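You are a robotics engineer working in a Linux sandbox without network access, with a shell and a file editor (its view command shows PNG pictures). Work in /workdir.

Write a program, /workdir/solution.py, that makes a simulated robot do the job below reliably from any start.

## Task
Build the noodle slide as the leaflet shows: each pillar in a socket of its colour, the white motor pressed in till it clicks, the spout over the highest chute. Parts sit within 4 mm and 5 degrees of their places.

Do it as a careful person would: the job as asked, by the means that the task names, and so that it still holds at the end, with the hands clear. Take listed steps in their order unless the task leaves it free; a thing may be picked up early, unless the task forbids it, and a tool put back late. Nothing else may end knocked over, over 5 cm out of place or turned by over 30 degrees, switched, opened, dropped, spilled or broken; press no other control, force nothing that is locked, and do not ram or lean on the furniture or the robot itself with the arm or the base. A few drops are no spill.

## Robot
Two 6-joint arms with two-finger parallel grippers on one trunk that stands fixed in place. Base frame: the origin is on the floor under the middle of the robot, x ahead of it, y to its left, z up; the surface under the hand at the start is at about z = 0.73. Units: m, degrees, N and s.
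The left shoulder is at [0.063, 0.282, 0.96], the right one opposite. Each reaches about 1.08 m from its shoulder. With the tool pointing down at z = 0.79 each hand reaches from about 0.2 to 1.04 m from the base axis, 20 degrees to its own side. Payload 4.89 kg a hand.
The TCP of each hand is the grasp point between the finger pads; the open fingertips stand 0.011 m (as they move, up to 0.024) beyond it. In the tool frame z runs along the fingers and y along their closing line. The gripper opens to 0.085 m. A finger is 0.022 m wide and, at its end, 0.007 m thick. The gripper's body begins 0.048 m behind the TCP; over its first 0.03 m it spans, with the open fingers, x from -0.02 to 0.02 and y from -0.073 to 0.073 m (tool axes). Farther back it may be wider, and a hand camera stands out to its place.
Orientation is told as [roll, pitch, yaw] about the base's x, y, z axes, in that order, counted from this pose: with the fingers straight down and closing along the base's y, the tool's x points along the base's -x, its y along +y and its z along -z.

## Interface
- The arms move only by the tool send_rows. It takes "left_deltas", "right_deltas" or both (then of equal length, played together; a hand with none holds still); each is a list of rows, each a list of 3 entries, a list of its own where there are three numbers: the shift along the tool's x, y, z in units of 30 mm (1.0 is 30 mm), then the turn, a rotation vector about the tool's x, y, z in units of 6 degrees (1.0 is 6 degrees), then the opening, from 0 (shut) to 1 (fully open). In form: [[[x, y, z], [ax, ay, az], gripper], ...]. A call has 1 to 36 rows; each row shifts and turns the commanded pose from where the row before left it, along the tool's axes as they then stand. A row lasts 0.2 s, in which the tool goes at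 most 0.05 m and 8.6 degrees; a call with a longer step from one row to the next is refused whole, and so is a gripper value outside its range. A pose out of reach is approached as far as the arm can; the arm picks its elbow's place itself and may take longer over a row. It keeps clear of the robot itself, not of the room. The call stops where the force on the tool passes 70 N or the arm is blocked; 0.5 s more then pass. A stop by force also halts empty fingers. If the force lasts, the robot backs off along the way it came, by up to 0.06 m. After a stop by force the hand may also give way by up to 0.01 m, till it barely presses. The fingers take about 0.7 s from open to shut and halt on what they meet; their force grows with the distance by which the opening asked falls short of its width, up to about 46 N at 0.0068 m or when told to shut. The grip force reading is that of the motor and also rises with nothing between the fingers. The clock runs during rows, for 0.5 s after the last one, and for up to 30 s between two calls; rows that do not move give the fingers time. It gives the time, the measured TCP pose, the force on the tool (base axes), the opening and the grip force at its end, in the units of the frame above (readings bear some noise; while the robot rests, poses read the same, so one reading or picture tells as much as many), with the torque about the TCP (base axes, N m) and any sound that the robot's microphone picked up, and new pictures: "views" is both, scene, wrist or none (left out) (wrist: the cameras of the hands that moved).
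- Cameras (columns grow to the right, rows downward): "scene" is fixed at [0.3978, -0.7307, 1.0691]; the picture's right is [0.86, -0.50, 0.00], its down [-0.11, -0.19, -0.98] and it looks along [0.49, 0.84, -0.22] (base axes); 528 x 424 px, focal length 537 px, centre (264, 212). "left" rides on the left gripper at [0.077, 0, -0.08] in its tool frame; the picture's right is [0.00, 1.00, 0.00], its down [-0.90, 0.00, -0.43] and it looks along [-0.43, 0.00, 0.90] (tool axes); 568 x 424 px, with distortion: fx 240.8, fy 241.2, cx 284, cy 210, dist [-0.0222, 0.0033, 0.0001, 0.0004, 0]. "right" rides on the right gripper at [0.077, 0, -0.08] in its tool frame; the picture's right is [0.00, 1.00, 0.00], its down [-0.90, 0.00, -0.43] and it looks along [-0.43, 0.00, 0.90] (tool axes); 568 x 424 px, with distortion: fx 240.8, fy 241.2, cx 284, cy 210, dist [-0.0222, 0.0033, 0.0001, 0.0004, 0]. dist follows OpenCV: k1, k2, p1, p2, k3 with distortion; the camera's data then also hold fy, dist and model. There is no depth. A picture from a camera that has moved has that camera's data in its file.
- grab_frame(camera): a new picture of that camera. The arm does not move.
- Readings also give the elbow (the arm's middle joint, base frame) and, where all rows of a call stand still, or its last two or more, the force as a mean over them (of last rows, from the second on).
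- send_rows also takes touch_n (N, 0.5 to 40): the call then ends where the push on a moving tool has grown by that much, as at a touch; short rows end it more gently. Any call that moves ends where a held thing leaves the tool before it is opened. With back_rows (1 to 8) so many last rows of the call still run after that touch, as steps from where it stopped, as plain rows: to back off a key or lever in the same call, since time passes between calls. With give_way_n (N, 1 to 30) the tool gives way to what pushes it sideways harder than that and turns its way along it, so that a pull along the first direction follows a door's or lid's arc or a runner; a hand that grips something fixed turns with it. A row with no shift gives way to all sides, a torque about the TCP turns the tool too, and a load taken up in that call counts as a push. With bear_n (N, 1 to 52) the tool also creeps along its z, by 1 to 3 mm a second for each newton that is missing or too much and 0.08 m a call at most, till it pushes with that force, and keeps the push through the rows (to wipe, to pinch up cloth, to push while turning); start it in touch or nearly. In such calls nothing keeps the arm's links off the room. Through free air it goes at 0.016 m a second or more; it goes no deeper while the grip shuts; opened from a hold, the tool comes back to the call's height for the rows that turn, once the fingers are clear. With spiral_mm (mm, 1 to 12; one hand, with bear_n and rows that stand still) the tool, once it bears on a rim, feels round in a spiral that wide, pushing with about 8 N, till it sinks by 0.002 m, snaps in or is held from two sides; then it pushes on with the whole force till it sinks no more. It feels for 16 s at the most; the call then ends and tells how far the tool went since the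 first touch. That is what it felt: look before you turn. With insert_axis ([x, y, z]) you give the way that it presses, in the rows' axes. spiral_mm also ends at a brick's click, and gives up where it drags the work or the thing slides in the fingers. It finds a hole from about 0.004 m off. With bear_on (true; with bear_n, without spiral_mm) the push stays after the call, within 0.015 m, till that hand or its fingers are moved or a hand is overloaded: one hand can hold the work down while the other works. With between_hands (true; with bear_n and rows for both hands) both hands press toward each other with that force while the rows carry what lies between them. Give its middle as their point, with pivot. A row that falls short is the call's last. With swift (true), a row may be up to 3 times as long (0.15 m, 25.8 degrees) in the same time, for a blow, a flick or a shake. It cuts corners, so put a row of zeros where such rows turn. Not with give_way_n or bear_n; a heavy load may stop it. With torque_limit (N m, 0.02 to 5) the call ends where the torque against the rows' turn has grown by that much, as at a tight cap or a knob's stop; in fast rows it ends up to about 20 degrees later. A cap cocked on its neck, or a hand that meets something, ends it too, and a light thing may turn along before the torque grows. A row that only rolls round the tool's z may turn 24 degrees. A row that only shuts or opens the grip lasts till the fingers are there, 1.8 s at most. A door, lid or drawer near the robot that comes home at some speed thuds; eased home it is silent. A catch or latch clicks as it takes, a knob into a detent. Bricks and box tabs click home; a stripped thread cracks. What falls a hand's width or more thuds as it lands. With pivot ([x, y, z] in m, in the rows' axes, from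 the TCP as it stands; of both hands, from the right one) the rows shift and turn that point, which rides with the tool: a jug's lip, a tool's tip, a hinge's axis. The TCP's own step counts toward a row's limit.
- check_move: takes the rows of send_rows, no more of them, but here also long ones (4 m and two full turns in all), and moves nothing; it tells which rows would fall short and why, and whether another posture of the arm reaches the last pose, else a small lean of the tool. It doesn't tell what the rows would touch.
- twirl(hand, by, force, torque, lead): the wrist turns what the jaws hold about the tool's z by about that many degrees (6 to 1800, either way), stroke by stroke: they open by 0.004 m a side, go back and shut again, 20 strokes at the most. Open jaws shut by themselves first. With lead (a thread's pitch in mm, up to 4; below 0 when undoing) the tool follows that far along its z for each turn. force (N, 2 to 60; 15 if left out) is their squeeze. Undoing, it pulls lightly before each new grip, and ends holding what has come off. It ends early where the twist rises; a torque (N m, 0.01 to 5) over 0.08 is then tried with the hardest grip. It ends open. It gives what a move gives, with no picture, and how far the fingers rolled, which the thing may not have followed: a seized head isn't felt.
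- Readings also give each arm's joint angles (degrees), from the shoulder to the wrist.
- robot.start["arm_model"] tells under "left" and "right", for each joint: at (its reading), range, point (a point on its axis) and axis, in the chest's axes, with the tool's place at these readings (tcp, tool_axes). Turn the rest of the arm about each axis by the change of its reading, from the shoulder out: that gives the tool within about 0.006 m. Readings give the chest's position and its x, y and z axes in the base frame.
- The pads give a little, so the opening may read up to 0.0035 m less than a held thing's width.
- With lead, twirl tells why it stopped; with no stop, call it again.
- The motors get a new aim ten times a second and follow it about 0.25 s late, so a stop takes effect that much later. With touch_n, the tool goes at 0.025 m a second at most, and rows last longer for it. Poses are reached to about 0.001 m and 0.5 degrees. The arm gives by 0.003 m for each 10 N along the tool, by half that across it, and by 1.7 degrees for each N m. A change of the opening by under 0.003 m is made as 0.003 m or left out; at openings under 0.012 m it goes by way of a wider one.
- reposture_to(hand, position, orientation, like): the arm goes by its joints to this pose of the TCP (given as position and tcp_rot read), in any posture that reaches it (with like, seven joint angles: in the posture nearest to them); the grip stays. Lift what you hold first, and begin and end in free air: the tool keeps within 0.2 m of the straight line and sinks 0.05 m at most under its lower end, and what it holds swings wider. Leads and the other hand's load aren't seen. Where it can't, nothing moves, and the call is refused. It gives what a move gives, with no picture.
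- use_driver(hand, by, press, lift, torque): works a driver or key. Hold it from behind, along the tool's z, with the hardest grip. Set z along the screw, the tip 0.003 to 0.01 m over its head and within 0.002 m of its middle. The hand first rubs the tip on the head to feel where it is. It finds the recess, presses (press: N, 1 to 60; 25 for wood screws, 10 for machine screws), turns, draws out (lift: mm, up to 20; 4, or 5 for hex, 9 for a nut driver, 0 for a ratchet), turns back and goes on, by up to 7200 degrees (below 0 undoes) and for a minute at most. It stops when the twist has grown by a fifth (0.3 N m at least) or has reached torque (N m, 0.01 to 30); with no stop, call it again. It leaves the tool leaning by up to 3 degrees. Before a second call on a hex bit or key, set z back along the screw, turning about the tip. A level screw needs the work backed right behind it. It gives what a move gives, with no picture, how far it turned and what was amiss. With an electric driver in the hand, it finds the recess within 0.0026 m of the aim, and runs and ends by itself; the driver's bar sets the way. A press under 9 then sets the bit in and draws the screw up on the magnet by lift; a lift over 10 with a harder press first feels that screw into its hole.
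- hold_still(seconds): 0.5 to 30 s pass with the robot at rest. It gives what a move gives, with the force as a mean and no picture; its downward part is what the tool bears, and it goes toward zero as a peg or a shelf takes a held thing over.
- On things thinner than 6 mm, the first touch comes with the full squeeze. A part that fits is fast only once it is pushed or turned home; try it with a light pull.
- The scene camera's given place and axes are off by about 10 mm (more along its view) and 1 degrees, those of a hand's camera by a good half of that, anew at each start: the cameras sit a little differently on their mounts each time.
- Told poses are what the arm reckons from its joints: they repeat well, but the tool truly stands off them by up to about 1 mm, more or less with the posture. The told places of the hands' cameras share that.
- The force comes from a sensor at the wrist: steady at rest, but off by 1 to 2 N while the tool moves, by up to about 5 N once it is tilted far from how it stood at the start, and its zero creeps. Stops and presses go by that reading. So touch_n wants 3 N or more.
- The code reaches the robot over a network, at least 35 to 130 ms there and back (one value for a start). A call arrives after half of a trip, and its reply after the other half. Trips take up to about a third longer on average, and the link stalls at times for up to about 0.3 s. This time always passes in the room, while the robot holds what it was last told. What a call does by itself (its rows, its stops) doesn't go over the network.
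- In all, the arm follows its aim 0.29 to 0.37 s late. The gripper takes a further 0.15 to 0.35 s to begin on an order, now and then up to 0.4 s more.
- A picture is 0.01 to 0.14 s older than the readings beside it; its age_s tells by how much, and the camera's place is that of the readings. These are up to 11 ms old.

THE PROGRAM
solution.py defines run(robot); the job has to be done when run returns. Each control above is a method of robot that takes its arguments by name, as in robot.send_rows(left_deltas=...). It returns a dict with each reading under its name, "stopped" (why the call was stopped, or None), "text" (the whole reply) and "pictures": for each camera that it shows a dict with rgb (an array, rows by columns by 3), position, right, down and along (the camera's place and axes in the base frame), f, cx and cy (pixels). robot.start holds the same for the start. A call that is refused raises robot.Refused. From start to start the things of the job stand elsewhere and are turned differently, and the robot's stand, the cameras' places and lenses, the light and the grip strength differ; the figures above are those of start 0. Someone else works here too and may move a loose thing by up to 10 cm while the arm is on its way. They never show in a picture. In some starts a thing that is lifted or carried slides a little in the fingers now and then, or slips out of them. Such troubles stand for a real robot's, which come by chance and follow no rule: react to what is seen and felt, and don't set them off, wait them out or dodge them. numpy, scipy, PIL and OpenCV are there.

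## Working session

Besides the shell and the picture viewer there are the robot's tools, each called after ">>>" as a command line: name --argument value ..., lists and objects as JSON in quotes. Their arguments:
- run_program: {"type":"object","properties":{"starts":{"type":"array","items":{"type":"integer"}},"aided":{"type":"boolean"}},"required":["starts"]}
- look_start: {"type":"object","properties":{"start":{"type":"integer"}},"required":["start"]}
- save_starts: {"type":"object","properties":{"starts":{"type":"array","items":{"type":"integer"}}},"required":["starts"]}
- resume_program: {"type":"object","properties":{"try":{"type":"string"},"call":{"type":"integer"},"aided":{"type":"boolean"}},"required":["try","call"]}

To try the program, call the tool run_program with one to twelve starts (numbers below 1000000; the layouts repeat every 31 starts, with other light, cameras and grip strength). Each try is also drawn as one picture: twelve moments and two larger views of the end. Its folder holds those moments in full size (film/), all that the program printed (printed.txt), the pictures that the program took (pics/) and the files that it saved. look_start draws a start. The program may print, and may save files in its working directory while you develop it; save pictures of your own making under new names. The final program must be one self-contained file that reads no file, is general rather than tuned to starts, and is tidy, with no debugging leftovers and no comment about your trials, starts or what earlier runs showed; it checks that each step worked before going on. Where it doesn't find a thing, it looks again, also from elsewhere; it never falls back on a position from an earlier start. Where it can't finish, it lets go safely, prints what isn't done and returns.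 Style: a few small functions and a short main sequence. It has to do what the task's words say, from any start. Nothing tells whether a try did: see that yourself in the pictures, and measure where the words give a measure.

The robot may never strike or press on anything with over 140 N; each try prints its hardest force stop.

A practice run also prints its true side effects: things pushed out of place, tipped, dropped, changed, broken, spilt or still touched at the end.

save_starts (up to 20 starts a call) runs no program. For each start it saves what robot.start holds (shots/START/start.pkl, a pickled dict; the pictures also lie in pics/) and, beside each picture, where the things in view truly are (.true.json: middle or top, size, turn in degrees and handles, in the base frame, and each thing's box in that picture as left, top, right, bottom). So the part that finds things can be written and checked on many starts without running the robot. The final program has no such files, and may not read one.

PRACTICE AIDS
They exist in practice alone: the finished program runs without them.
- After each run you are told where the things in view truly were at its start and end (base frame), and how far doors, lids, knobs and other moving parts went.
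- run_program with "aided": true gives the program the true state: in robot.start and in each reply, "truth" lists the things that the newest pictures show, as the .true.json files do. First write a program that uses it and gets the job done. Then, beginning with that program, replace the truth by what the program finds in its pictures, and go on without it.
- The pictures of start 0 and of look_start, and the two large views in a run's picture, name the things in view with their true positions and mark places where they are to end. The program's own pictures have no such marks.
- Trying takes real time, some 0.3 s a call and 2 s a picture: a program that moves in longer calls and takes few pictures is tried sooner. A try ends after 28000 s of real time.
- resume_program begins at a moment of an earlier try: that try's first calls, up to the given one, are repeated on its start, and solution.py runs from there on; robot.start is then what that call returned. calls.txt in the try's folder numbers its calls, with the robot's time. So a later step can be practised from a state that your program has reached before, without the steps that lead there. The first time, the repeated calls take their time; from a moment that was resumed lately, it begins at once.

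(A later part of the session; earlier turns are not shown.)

View /workdir/v/a.png

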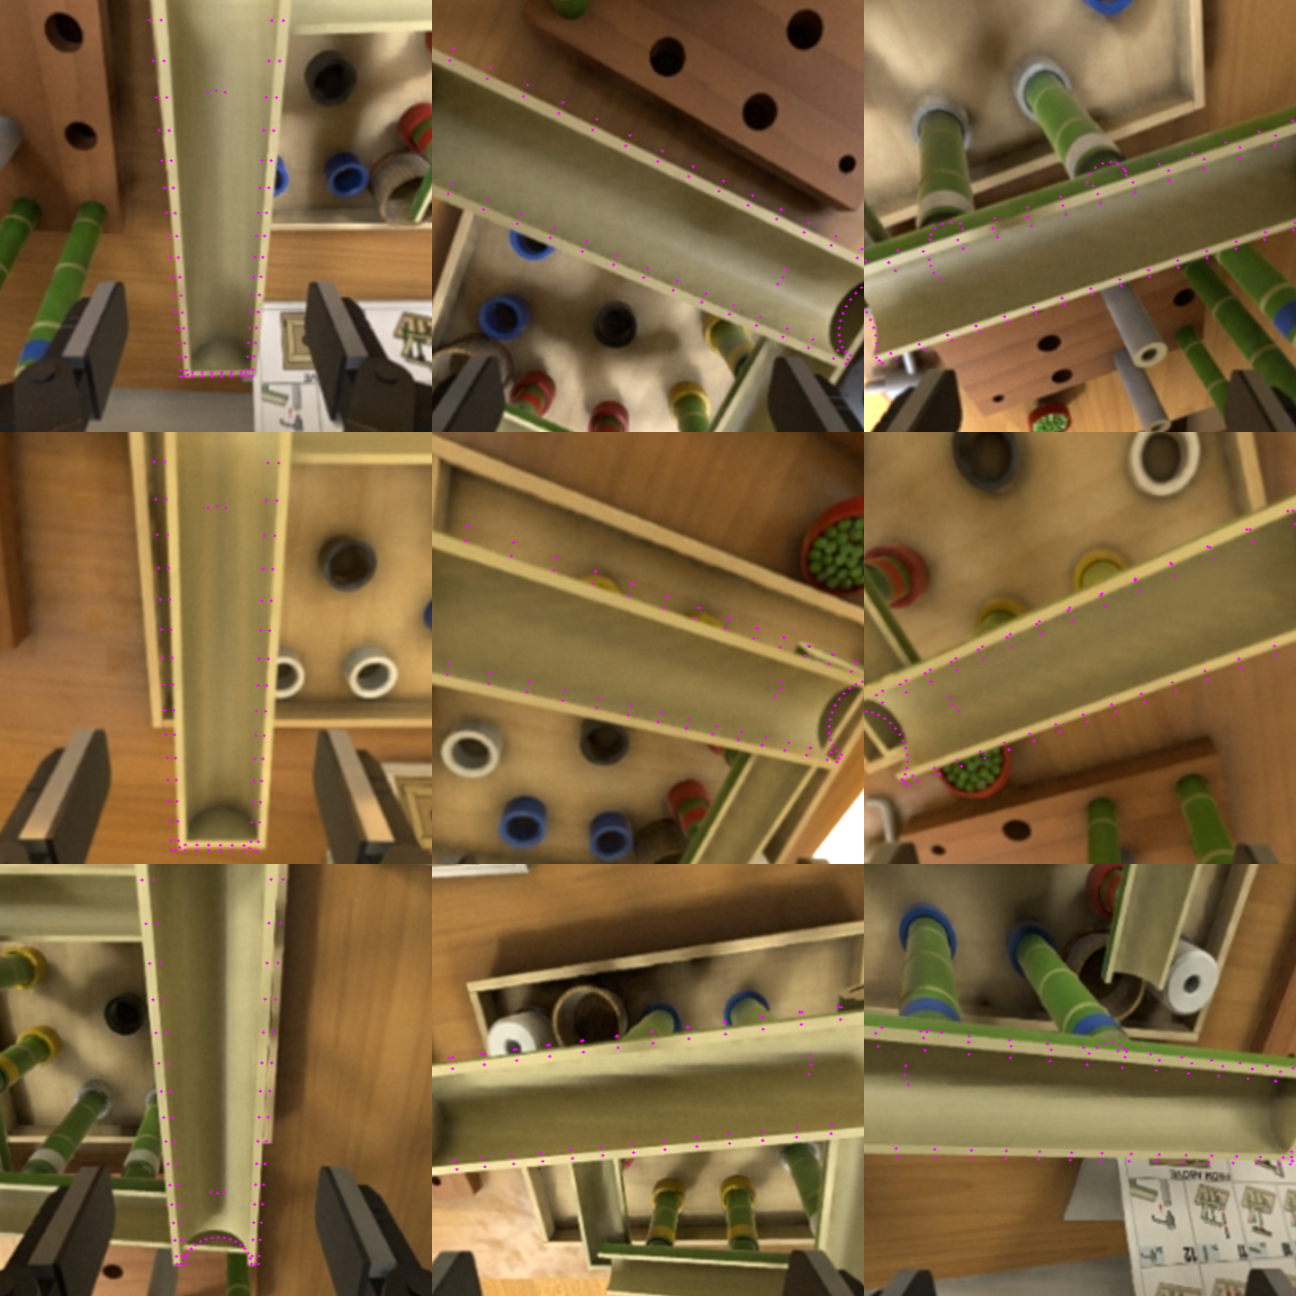

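```bash
cd /workdir && ls && wc -l src/*.py
```

```text
__pycache__
build.py
core.py
d_run.py
d_survey.py
d_sv.py
det.sh
dev.py
ed.py
geo.py
ld.py
mock.py
o1.txt
o2.txt
off.py
pics
pl.sh
rp.py
runs
shots
solution.py
src
start0
stats.pkl
t1.py
t10.py
t11.py
t12.py
t13.py
t14.py
t15.py
t16.py
t17.py
t18.py
t19.py
t2.py
t20.py
t21.py
t22.py
t23.py
t3.py
t4.py
t5.py
t6.py
t7.py
t8.py
t9.py
v
x_all.pkl
x_all2.pkl
x_tub.pkl
  150 src/a_geo.py
   89 src/b_arm.py
  235 src/c_kit.py
  167 src/d_view.py
  159 src/e_find.py
  129 src/f_plan.py
   97 src/g_hand.py
  172 src/h_site.py
  127 src/i_work.py
  160 src/j_build.py
 1485 total
```

```bash
cd /workdir && cat src/a_geo.py src/b_arm.py src/c_kit.py
```

```text
"""Builds the noodle slide of the leaflet, finding and checking every part with the hand cameras."""
import itertools
from collections import namedtuple

import cv2
import numpy as np
from scipy.sparse.csgraph import dijkstra
from scipy.spatial.transform import Rotation

MM = 0.001
FAR = 9.0
TABLE_Z = 0.73
UP = np.array([0.0, 0.0, 1.0])


class Trouble(Exception):
    """A step did not work out."""


# ---------------------------------------------------------------- frames and solids

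def frame(at=(0, 0, 0), turn=(0, 0, 0)):
    """Pose matrix from a place in mm and a rotation vector in degrees; both may be stacks."""
    at, turn = np.broadcast_arrays(np.asarray(at, float), np.asarray(turn, float))
    pose = np.zeros(at.shape[:-1] + (4, 4))
    pose[..., :3, :3] = Rotation.from_rotvec(np.radians(turn).reshape(-1, 3)).as_matrix().reshape(at.shape + (3,))
    pose[..., :3, 3] = at * MM
    pose[..., 3, 3] = 1
    return pose


def spins(count):
    return frame(turn=np.outer(np.arange(count) * 360 / count, UP))


def carried(pose, points):
    return points @ np.swapaxes(pose[..., :3, :3], -1, -2) + pose[..., None, :3, 3]


def shifted(pose, by):
    pose = pose.copy()
    pose[..., :3, 3] += by
    return pose


def turn_between(a, b):
    """Rotation vector in degrees, in the axes of a, that turns a into b."""
    return np.degrees(Rotation.from_matrix(np.swapaxes(a[..., :3, :3], -1, -2) @ b[..., :3, :3]).as_rotvec())


def length(v):
    return np.linalg.norm(v, axis=-1)


def unit(v):
    return v / (length(v)[..., None] + 1e-12)


def angle(a, b):
    return np.degrees(np.arccos(np.clip((unit(a) * unit(b)).sum(-1), -1, 1)))


Solid = namedtuple("Solid", "pose low high radius bore colour role")  # a box cut by a tube about its z


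def box(low, high, colour, pose=np.eye(4), role="body"):
    """Roles: a body takes up room and shows edges, paint only shows edges, filler only takes up room."""
    return Solid(pose, np.array(low) * MM, np.array(high) * MM, FAR, 0.0, colour, role)


def rod(radius, bottom, top, colour, pose=np.eye(4), role="body", bore=0):
    solid = box((-radius, -radius, bottom), (radius, radius, top), colour, pose, role)
    return solid._replace(radius=radius * MM, bore=bore * MM)


def disc(radius, height, colour, pose=np.eye(4)):
    return rod(radius, height - 0.1, height + 0.1, colour, pose, "paint")


def posed(pose, solids):
    return [solid._replace(pose=pose @ solid.pose) for solid in solids]


def corners(solid):
    """Points whose hull is the solid."""
    if solid.radius < FAR:
        rim = np.clip(solid.radius * RING, solid.low, solid.high)[::2]
        points = [(x, y, z) for x, y, _ in rim for z in (solid.low[2], solid.high[2])]
    else:
        points = list(itertools.product(*zip(solid.low, solid.high)))
    return carried(solid.pose, np.array(points))


def distance(points, solids, up_to=0.12):
    """How far each point is from the nearest of the solids, as far as that is under the given length."""
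    flat = points.reshape(-1, 3)
    nearest, low, high = np.full(len(flat), up_to ** 2), flat.min(0) - up_to, flat.max(0) + up_to
    order = np.argsort(flat[:, 2])
    x, y, z = flat[order].T.copy()
    for solid in solids:
        middle = solid.pose[:3] @ np.append((solid.low + solid.high) / 2, 1)
        extent = abs(solid.pose[:3, :3]) @ (solid.high - solid.low) / 2
        if solid.role != "paint" and (middle - extent < high).all() and (middle + extent > low).all():
            count = np.searchsorted(z, middle[2] + extent[2] + up_to)
            near = np.flatnonzero((abs(x[:count] - middle[0]) < extent[0] + up_to) & (abs(y[:count] - middle[1]) < extent[1] + up_to))
            local = solid.pose[:3, :3].T @ (np.stack([x[near], y[near], z[near]]) - solid.pose[:3, 3:])
            out = np.maximum(np.maximum(solid.low[:, None] - local, local - solid.high[:, None]), 0) ** 2
            beyond = np.maximum(np.sqrt(local[0] ** 2 + local[1] ** 2) - solid.radius, 0) ** 2
            nearest[order[near]] = np.minimum(nearest[order[near]], np.maximum(out[0] + out[1], beyond) + out[2])
    return np.sqrt(nearest).reshape(points.shape[:-1])


def clearance(centres, radii, solids, up_to=0.04):
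    """For each set of spheres, the least gap to the solids."""
    gaps = np.full(len(centres), up_to)
    for group in (radii < 0.011, radii >= 0.011):
        if group.any() and len(centres):
            apart = distance(centres[:, group], solids, up_to + radii[group].max())
            gaps = np.minimum(gaps, (apart - radii[group]).min(1))
    return gaps


def cast(origin, rays, solids):
    """Range and index of the first solid that each ray meets (FAR where it meets none)."""
    poses, low, high, radius, bore = (np.array([solid[i] for solid in solids]) for i in range(5))
    toward = carried(poses, (low + high)[:, None] / 2)[:, 0] - origin
    grazing = np.sqrt(np.maximum(length(toward) ** 2 - length(high - low) ** 2 / 4, 0))
    which, ray = np.nonzero(toward @ rays.T >= np.where(grazing > 0, grazing, -FAR)[:, None])
    start = ((origin - poses[:, None, :3, 3]) @ poses[:, :3, :3])[which, 0]
    way = np.einsum("ni,nij->nj", rays[ray], poses[which, :3, :3]) + 1e-12
    a, b = (low[which] - start) / way, (high[which] - start) / way
    square = (way[:, :2] ** 2).sum(1)
    middle = -(way[:, :2] * start[:, :2]).sum(1) / square
    half, hollow = (np.sqrt(np.maximum(middle ** 2 - ((start[:, :2] ** 2).sum(1) - r[which] ** 2) / square, 0)) for r in (radius, bore))
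    enter = np.maximum(np.minimum(a, b).max(1), middle - half)
    enter = np.where(abs(enter - middle) < hollow, middle + hollow, enter)
    leave = np.minimum(np.maximum(a, b).min(1), middle + half)
    ranges = np.full((len(solids), len(rays)), FAR)
    ranges[which, ray] = np.where((enter < leave) & (enter > 0), enter, FAR)
    return ranges.min(0), ranges.argmin(0)


def beads(start, end, radius, spacing=None):
    """Spheres (x, y, z, radius) in a row."""
    start, end = np.array(start, float), np.array(end, float)
    count = int(np.ceil(length(end - start) / (spacing or 1.2 * radius))) + 1
    return np.c_[np.linspace(start, end, count), np.full(count, radius)]


RING = spins(32)[:, :3, 0]

# ---------------------------------------------------------------- the arm's geometry

UPPER_ARM, FOREARM, ELBOW_SIDE, WRIST_SIDE, WRIST_LINK, TOOL_LENGTH = 0.425, 0.392, 0.007, 0.134, 0.1, 0.242
JOINT_LOW = np.radians([-60, -40, 10, -115, 22, -170])
JOINT_HIGH = np.radians([75, 105, 150, 65, 158, 170])
FULL_OPENING = 0.085
CAMERA_MOUNT = frame((77, 0, -80), (0, -25.5, 0)) @ frame(turn=(0, 0, 90))
TOOL_DOWN = frame(turn=(0, 180, 0))


def fingertip(opening):
    """How far the fingertips stand beyond the TCP."""
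    return np.sqrt(0.0575 ** 2 - (opening / 2 - 0.0057) ** 2) - 0.033


def hand_hull(opening):
    """Spheres that fill the gripper with its camera, in the tool frame."""
    half, tip, share = opening / 2 / MM, fingertip(opening) / MM, opening / FULL_OPENING
    crank = (57 + 6 * share, -64 - 23 * share)
    rows = [beads((x, half + 4, tip - 3.5), (x, half + 4, tip - 35), 5, 8) for x in (-7.5, 0, 7.5)]
    rows.append(beads((0, half + 6, tip - 14), (0, half + 8, tip - 34), 7))
    for x in (-1, 1):
        rows += [beads((6 * x, half + 11, tip - 39), (7 * x, half + 25, tip - 51), 7.5),
                 beads((8 * x, half + 26, tip - 58), (8 * x, *crank), 7.5),
                 beads((13 * x, half + 7.5, tip - 45), (13 * x, 20, -70), 7.5)]
    rows += [beads((0, 0, -82), (0, 40, -82), 20), beads((-22, 16, -103), (22, 16, -103), 16, 44)]
    finger = np.vstack(rows)
    body = [beads((0, 0, -125), (0, 0, -285), 44, 40), beads((-40, 0, -83), (-40, 0, -106), 21),
            beads((75, 0, -92), (75, 0, -92), 25), beads((48, 0, -104), (48, 0, -104), 12)]
    return np.vstack([finger, finger * (1, -1, 1, 1), *body]) * MM


class Arm:
    """Kinematics on the elbow-up branch. Joints: pan, shoulder, elbow, wrist pitch, wrist bend, roll."""

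    def __init__(self, side, start):
        self.side = side
        self.base = np.add(start["chest position"], start["arm_model"][side]["point"][0])
        self.mirror = np.array([1, -1 if side == "left" else 1, 1])

    @staticmethod
    def plane(pan):
        zero = np.zeros_like(pan)
        return np.stack([np.cos(pan), np.sin(pan), zero], -1), np.stack([-np.sin(pan), np.cos(pan), zero], -1)

    def joints(self, tool):
        """Joint angles for tool poses, with the elbow stretched where a pose is out of reach."""
        x_axis, z_axis = tool[..., :3, 0] * self.mirror, tool[..., :3, 2] * self.mirror
        wrist = (tool[..., :3, 3] - self.base) * self.mirror - TOOL_LENGTH * z_axis
        pan = np.arctan2(wrist[..., 1], wrist[..., 0]) - np.arcsin(np.minimum(WRIST_SIDE / length(wrist[..., :2]), 1))
        ahead, inward = self.plane(pan)
        link = unit(np.cross(z_axis, inward))
        wrist = wrist - WRIST_LINK * link
        out, up = (wrist * ahead).sum(-1), wrist[..., 2]
        elbow = np.arccos(np.clip((out ** 2 + up ** 2 - UPPER_ARM ** 2 - FOREARM ** 2) / (2 * UPPER_ARM * FOREARM), -1, 1))
        shoulder = np.arctan2(out, up) - np.arctan2(FOREARM * np.sin(elbow), UPPER_ARM + FOREARM * np.cos(elbow))
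        pitch = np.arctan2(-link[..., 2], (link * ahead).sum(-1))
        bend = np.radians(angle(z_axis, inward))
        roll = np.arctan2((x_axis * np.cross(link, z_axis)).sum(-1), -(x_axis * link).sum(-1))
        return np.stack([pan, shoulder, elbow, pitch, bend, roll], -1)

    @staticmethod
    def allowed(joints):
        return ((joints > JOINT_LOW) & (joints < JOINT_HIGH)).all(-1)

    def chain(self, joints):
        """Tool poses and the spheres that fill forearm and wrist."""
        pan, shoulder, elbow, pitch, bend, roll = (joints[..., i, None] for i in range(6))
        ahead, inward = self.plane(pan[..., 0])
        joint = ELBOW_SIDE * inward + UPPER_ARM * (np.sin(shoulder) * ahead + np.cos(shoulder) * UP)
        first = joint + FOREARM * (np.sin(shoulder + elbow) * ahead + np.cos(shoulder + elbow) * UP)
        second = first + (WRIST_SIDE - ELBOW_SIDE) * inward
        link = np.cos(pitch) * ahead - np.sin(pitch) * UP
        z_axis = np.cos(bend) * inward + np.sin(bend) * np.cross(inward, link)
        x_axis = np.sin(roll) * np.cross(link, z_axis) - np.cos(roll) * link
        tool = np.zeros(joints.shape[:-1] + (4, 4))
        tool[..., :3, 0], tool[..., :3, 2] = x_axis * self.mirror, z_axis * self.mirror
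        tool[..., :3, 1] = np.cross(tool[..., :3, 2], tool[..., :3, 0])
        tool[..., :3, 3] = (second + WRIST_LINK * link + TOOL_LENGTH * z_axis) * self.mirror + self.base
        tool[..., 3, 3] = 1
        links = ([joint + share * (first - joint) for share in np.linspace(0, 1, 9)]
                 + [first + step * inward for step in (-0.02, 0.045, 0.09)]
                 + [second + step * link for step in (-0.02, 0.02, 0.06)])
        return tool, np.stack(links, -2) * self.mirror + self.base


LINK_RADII = np.array([0.07, 0.06] + [0.048] * 7 + [0.05] * 6)



# ---------------------------------------------------------------- the kit (sizes in mm)

PILLAR_LENGTH = {"red": 50, "yellow": 97, "white": 144, "blue": 191, "black": 240}
SOCKETS = {"red": [(-55, -30), (-55, 40)], "yellow": [(-10, -85), (60, -85)], "white": [(115, -40), (115, 30)],
           "blue": [(70, 85), (0, 85)], "black": [(30, 0)]}
FLOW = {"red": 90, "yellow": 180, "white": -90, "blue": 0}
MOTOR_RING, BASKET_RING, TUB_FLOOR = (-118, 85), (-55, 93), 12
RACK_TOP, CHUTE_RACK_TOP = 29, 22
RACK_HOLES = ([(x, y, 12.2) for x in (0, -152) for y in (-90, -30, 30, 90)]
              + [(-76, 90, 12.2), (-76, 30, 6), (-76, -90, 6), (-228, -90, 6), (-228, 90, 6)])
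CHUTE_HOLES = [(x, y, 6) for x in (-105, -35, 35, 105) for y in (-35, 35)]
TILTS = (0, 7, 15, 22, 30, 38, 45, 60)
GRIP = np.dtype([("pose", float, (4, 4)), ("width", float), ("fee", float)])  # the tool on a part, and how poor that is
TROUGH = frame((-17, 0, 40), (0, 95, 0))


class Thing:
    """A rigid thing made of solids. Its pose is None while it has not been found; it moves with its carrier.

    rests are the ways in which it may stand on the table or in a rack, falls those in which it may lie after a fall;
    leeway is how far from those it may be turned about the vertical."""

    def __init__(self, name, shape, rests=(np.eye(4),), falls=(), round_=False, leeway=180):
        self.name, self.shape, self.round = name, shape, round_
        self.rests, self.falls, self.leeway = list(rests), list(falls), leeway
        self.carrier = self.local = None
        lines = [line for solid in shape if solid.role != "filler" for line in creases(solid)]
        self.points, self.tangents = (np.vstack(column) for column in zip(*lines))
        self.middle = (self.points.min(0) + self.points.max(0)) / 2
        self.size = length(self.points - self.middle).max()
        self.swatches = swatches(shape, self.middle, self.size)

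    @property
    def pose(self):
        if self.carrier is None:
            return self.local
        return None if self.carrier.pose is None else self.carrier.pose @ self.local

    @pose.setter
    def pose(self, pose):
        if pose is None:
            self.carrier = None
        self.local = pose if self.carrier is None else np.linalg.inv(self.carrier.pose) @ pose

    def ride(self, carrier):
        pose, self.carrier = self.pose, carrier
        self.pose = pose

    @property
    def centre(self):
        return carried(self.pose, self.middle)[0]

    @property
    def solids(self):
        return [] if self.pose is None else posed(self.pose, self.shape)

    def outline(self, eye):
        """Points and tangents of its creases and of the contours that its rods show to the eye."""
        lines = [(self.points, self.tangents)]
        for solid in self.shape:
            local = (eye - solid.pose[:3, 3]) @ solid.pose[:3, :3]
            if solid.role == "body" and 1.2 * solid.radius < length(local[:2]):
                for bearing in np.arctan2(local[1], local[0]) + np.array([-1, 1]) * np.arccos(solid.radius / length(local[:2])):
                    x, y = solid.radius * np.cos(bearing), solid.radius * np.sin(bearing)
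                    if x >= solid.low[0]:
                        lines.append(stroke(solid.pose, (x, y, solid.low[2]), (x, y, solid.high[2])))
        return (np.vstack(column) for column in zip(*lines))


class Part(Thing):
    """A thing to be built in: how deep it goes into its seat, how to grip it and how hard.

    foot is the radius of the hole that it fits, parks are the ways in which it may be set down on the table."""

    def __init__(self, name, shape, depth, grips, squeeze=FULL_OPENING, foot=None, parks=(np.eye(4),), **ways):
        super().__init__(name, shape, **ways)
        self.depth, self.squeeze, self.foot, self.parks = depth * MM, squeeze, foot, parks
        self.hull = np.vstack([skin(solid) for solid in shape if solid.role != "paint"])
        grips = np.array(grips, GRIP)
        fitting = np.ones(len(grips), bool)
        for width, (slack, back) in itertools.product(set(grips["width"]), ((0.006, 0), (0.018, 0), (0.018, 0.015), (0.018, 0.03))):
            hull = hand_hull(width + slack) - (0, 0, back, 0)
            fitting &= (grips["width"] != width) | (clearance(carried(grips["pose"], hull[:, :3]), hull[:, 3], shape, 0.005) > 0.001)
        self.grips = grips[fitting]


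def grips_about(anchor, width, tilts, insets, spins_=(0,), fee=0):
    """Grips whose fingers lean about the closing line and reach past the anchor (a pose) by the insets."""
    return [(anchor @ frame(turn=(0, 0, spin)) @ frame(turn=(0, side * tilt, 0)) @ TOOL_DOWN @ frame((0, 0, inset - fingertip(width * MM) / MM)),
             width * MM, fee + (tilt / 35) ** 2 + (side * tilt >= 45) + (max(insets) - inset) / 8)
            for spin in spins_ for tilt in tilts for side in ((-1, 1) if tilt else (1,)) for inset in insets]


def skin(solid):
    """Small spheres all over a rod."""
    ring = np.clip(solid.radius * RING[::4], solid.low, solid.high) * (1, 1, 0)
    heights = np.linspace(solid.low[2], solid.high[2], int(np.ceil((solid.high[2] - solid.low[2]) / 0.025)) + 1)
    points = carried(solid.pose, np.vstack([ring + z * UP for z in heights]))
    return np.c_[points, np.full(len(points), MM)]


def stroke(pose, start, end):
    start, end = carried(pose, np.array([start, end]))
    count = int(np.clip(length(end - start) / 0.005, 1, 16))
    return start + np.outer((np.arange(count) + 0.5) / count, end - start), np.tile(unit(end - start), (count, 1))


def creases(solid):
    spans = [(low, high) if high - low > 0.0005 else (high,) for low, high in zip(solid.low, solid.high)]
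    if solid.radius < FAR:
        ring = RING[::1 if solid.radius > 0.015 else 2]
        ring = ring[ring[:, 0] * solid.radius >= solid.low[0] - 1e-6]
        circles = [(solid.radius, z) for z in spans[2]] + [(solid.bore, solid.high[2])] * (solid.bore > 0)
        return [(carried(solid.pose, ring * radius + z * UP), np.cross(UP, ring) @ solid.pose[:3, :3].T) for radius, z in circles]
    pairs = itertools.combinations(itertools.product(*spans), 2)
    return [stroke(solid.pose, a, b) for a, b in pairs if np.count_nonzero(np.subtract(a, b)) == 1]


def swatches(shape, middle, size):
    """Points spread over the surface of a shape: for each colour, the points and the ways from which they show."""
    dice = np.random.default_rng(0)
    hulls = [corners(solid) for solid in shape]
    aims = np.vstack([dice.dirichlet(np.full(len(hull), 0.1), 12) @ hull for hull in hulls])
    found = {}
    for way in unit(dice.normal(size=(40, 3))):
        eye = middle + (0.3 + size) * way
        rays = unit(aims + dice.normal(0, 0.001, aims.shape) - eye)
        for ray, reach, index in zip(rays, *cast(eye, rays, shape)):
            if reach < FAR and shape[index].colour not in ("any", "board"):
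                found.setdefault(shape[index].colour, []).append((eye + reach * ray, way))
    return {colour: dice.permutation(np.array(rows))[:240] for colour, rows in found.items()}


def lying(height, tilt=90, spin=0):
    return frame((0, 0, height), (0, tilt, 0)) @ frame(turn=(0, 0, spin))


def make_tub():
    shape = [box((-150, -130, 0), (150, 130, TUB_FLOOR), "board", role="filler")]
    for side in (-1, 1):
        shape += [box((-4, -138, 0), (4, 138, 36), "any", frame((154 * side, 0, 0))),
                  box((-158, -4, 0), (158, 4, 36), "any", frame((0, 134 * side, 0)))]
    rings = [(place, 17.5, 12.2, 32, colour) for colour, places in SOCKETS.items() for place in places]
    for place, outer, inner, top, colour in rings + [(MOTOR_RING, 27, 23.3, 18.5, "any"), (BASKET_RING, 30.5, 25.7, 14, "any")]:
        shape.append(rod(outer, TUB_FLOOR, top, colour, frame((*place, 0)), bore=inner))
    return Thing("tub", shape)


def make_leaflet():
    lean = frame(turn=(0, 29.5, 0))
    shape = [box((0, -212, 0), (0.2, 212, 304), "any", lean), box((2, -200, 0), (60, 200, 290), "any", lean, "filler"),
             box((-0.1, -212, 0), (0, 212, 100), "paper", lean, "filler"), box((-25, -237, -1), (15, 237, 0), "wood", role="filler")]
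    return Thing("leaflet", shape, leeway=45)


def make_rack(name, low, high, holes):
    """A board with holes (x, y, radius)."""
    rack = Thing(name, [box(low, high, "board")] + [disc(radius, high[2], "any", frame((x, y, 0))) for x, y, radius in holes])
    rack.holes = [((x, y, high[2]), radius) for x, y, radius in holes]
    return rack


def make_pillar(colour):
    top = PILLAR_LENGTH[colour]
    shape = [rod(12, 0, top, "green"), rod(12.1, top - 17.8, top - 3.3, colour, role="paint"),
             rod(11.9, top - 1, top + 0.05, "cream", role="filler"), disc(6, top, "any")]
    grips = grips_about(frame((0, 0, top - 11)), 24, TILTS, (4, 10, 16))
    return Part(colour + " pillar", shape, 20, grips, foot=12.2, rests=[frame((0, 0, 2.5))], falls=[lying(12)], round_=True)


def make_riser():
    shape = [rod(14, 0, 100, "white"), rod(5.8, -22, 0, "white"), rod(13.9, 99, 100.05, "any", role="filler"), disc(6, 100, "any")]
    grips = grips_about(frame((0, 0, 88)), 28, TILTS, (4, 10, 16))
    return Part("riser", shape, 22, grips, foot=6, parks=[lying(14)], rests=[frame((0, 0, RACK_TOP))], falls=[lying(14)], round_=True)


def make_motor():
    shape = [rod(23, 0, 48, "white"), rod(20.3, 48, 50, "white"), disc(6, 50, "any")]
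    grips = grips_about(frame((0, 0, 37)), 46, TILTS, (4, 9, 14))
    return Part("motor", shape, 8, grips, falls=[lying(23), lying(50, 180)], round_=True)


def make_basket():
    shape = [disc(25, 0.5, "any"), rod(24.9, 0, 20, "brown", role="filler"), rod(26.8, 20, 39.8, "brown", role="filler"),
             rod(29, 39.8, 40, "rim", bore=25.7)]
    grips = grips_about(frame((0, 0, 37)), 58, TILTS, (7, 11, 15))
    return Part("basket", shape, 4, grips, squeeze=0.004, falls=[lying(25, 84), lying(40, 180)], round_=True)


def trough(radius, start, end, colour, role, bore=0):
    """The lower half of a rod along a chute."""
    return rod(radius, start, end, colour, TROUGH, role, bore)._replace(low=np.array([0, -radius, start]) * MM)


def make_chute():
    shape = [trough(21, -95, 95, "cream", "body", 17.3), trough(17.3, -95, -92, "cream", "filler"),
             trough(21.1, -94.9, 94.9, "green", "filler", 21), box((-0.2, -17, -95), (0, 17, -91.5), "rim", TROUGH, "paint")]
    for side in (-1, 1):
        shape += [box((-0.2, 19.2 * side - 1.8, -95), (0, 19.2 * side + 1.8, 95), "rim", TROUGH, "paint"),
                  rod(9, 0, 17, "green", frame((35 * side, 0, 0))), rod(5.8, -15, 0, "any", frame((35 * side, 0, 0)))]
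    grips = [grip for along in (-45, 0, 45) for roll in (-18, -9, 0, 9, 18) for grip in
             grips_about(frame((along - 14, 0, 40 - 0.087 * along), (roll, 0, 0)), 42, (0, 15, 30, 45), (10, 15), (0, 180),
                         abs(along) / 25 + (roll / 10) ** 2)]
    return Part("chute", shape, 15, grips, parks=[], rests=[frame((0, 0, 19))])


def make_spout():
    shape = [rod(14, 0, 36, "white"), rod(5.8, -22, 0, "white"),
             rod(4.5, 12, 62, "white", frame((0, 0, 25), (0, 90, 0))), rod(4.5, 10, 25, "white", frame((62, 0, 0)))]
    grips = grips_about(frame((0, 0, 24)), 28, (0, 15, 30, 45), (8, 14), (0, 180))
    grips += grips_about(frame((0, 0, 24)), 28, (0, 15, 30, 45), (8, 14), (-155, -25, 25, 155), 1.2)
    for tilt, height, inset in ((40, -3, -3.5), (50, 1.5, 0), (60, 4.2, 1.5), (75, 6.3, 6), (90, 7, 9), (90, 7, 4), (110, 6, 6), (130, 6, 5)):
        grips += grips_about(frame((0, 0, height)), 28, [tilt], [inset], (-98, -82, 82, 98))
        grips += grips_about(frame((0, 0, height)), 28, [tilt], [inset], (-112, -68, 68, 112), 2)
    for side in (-1, 1):
        grips += grips_about(frame((2, 0, 7), (90 * side, 0, 0)), 58, (0, 15, 30), [7], (0, 180), 8)
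    sides = [lying(14, 90, 82), lying(14, 90, -82)]
    return Part("spout", shape, 22, grips, foot=6, parks=sides, rests=[frame((0, 0, RACK_TOP))] + sides)


def make_dish():
    shape = [rod(27.5, 5.5, 21.5, "red"), rod(16, 0, 5.5, "red", role="filler"), rod(5.5, -14, 0, "any"), disc(24.5, 21.5, "green")]
    rests = [lying(15, 41), frame((0, 0, 14)), frame((0, 0, RACK_TOP))]
    grips = grips_about(frame((0, 0, 14)), 56, TILTS, (6, 12))
    return Part("dish", shape, 14, grips, foot=6, parks=rests[:1], rests=rests, falls=[lying(22, 180)], round_=True)


def make_kit():
    """The things by kind, in the order in which they are easiest to tell apart."""
    pillars = {colour: [make_pillar(colour) for _ in SOCKETS[colour]] for colour in ("black", "blue", "white", "yellow")}
    return {"tub": [make_tub()], "leaflet": [make_leaflet()], **pillars, "dish": [make_dish()],
            "red": [make_pillar("red"), make_pillar("red")], "chute": [make_chute() for _ in FLOW],
            "riser": [make_riser(), make_riser()], "motor": [make_motor()], "basket": [make_basket()], "spout": [make_spout()]}
```

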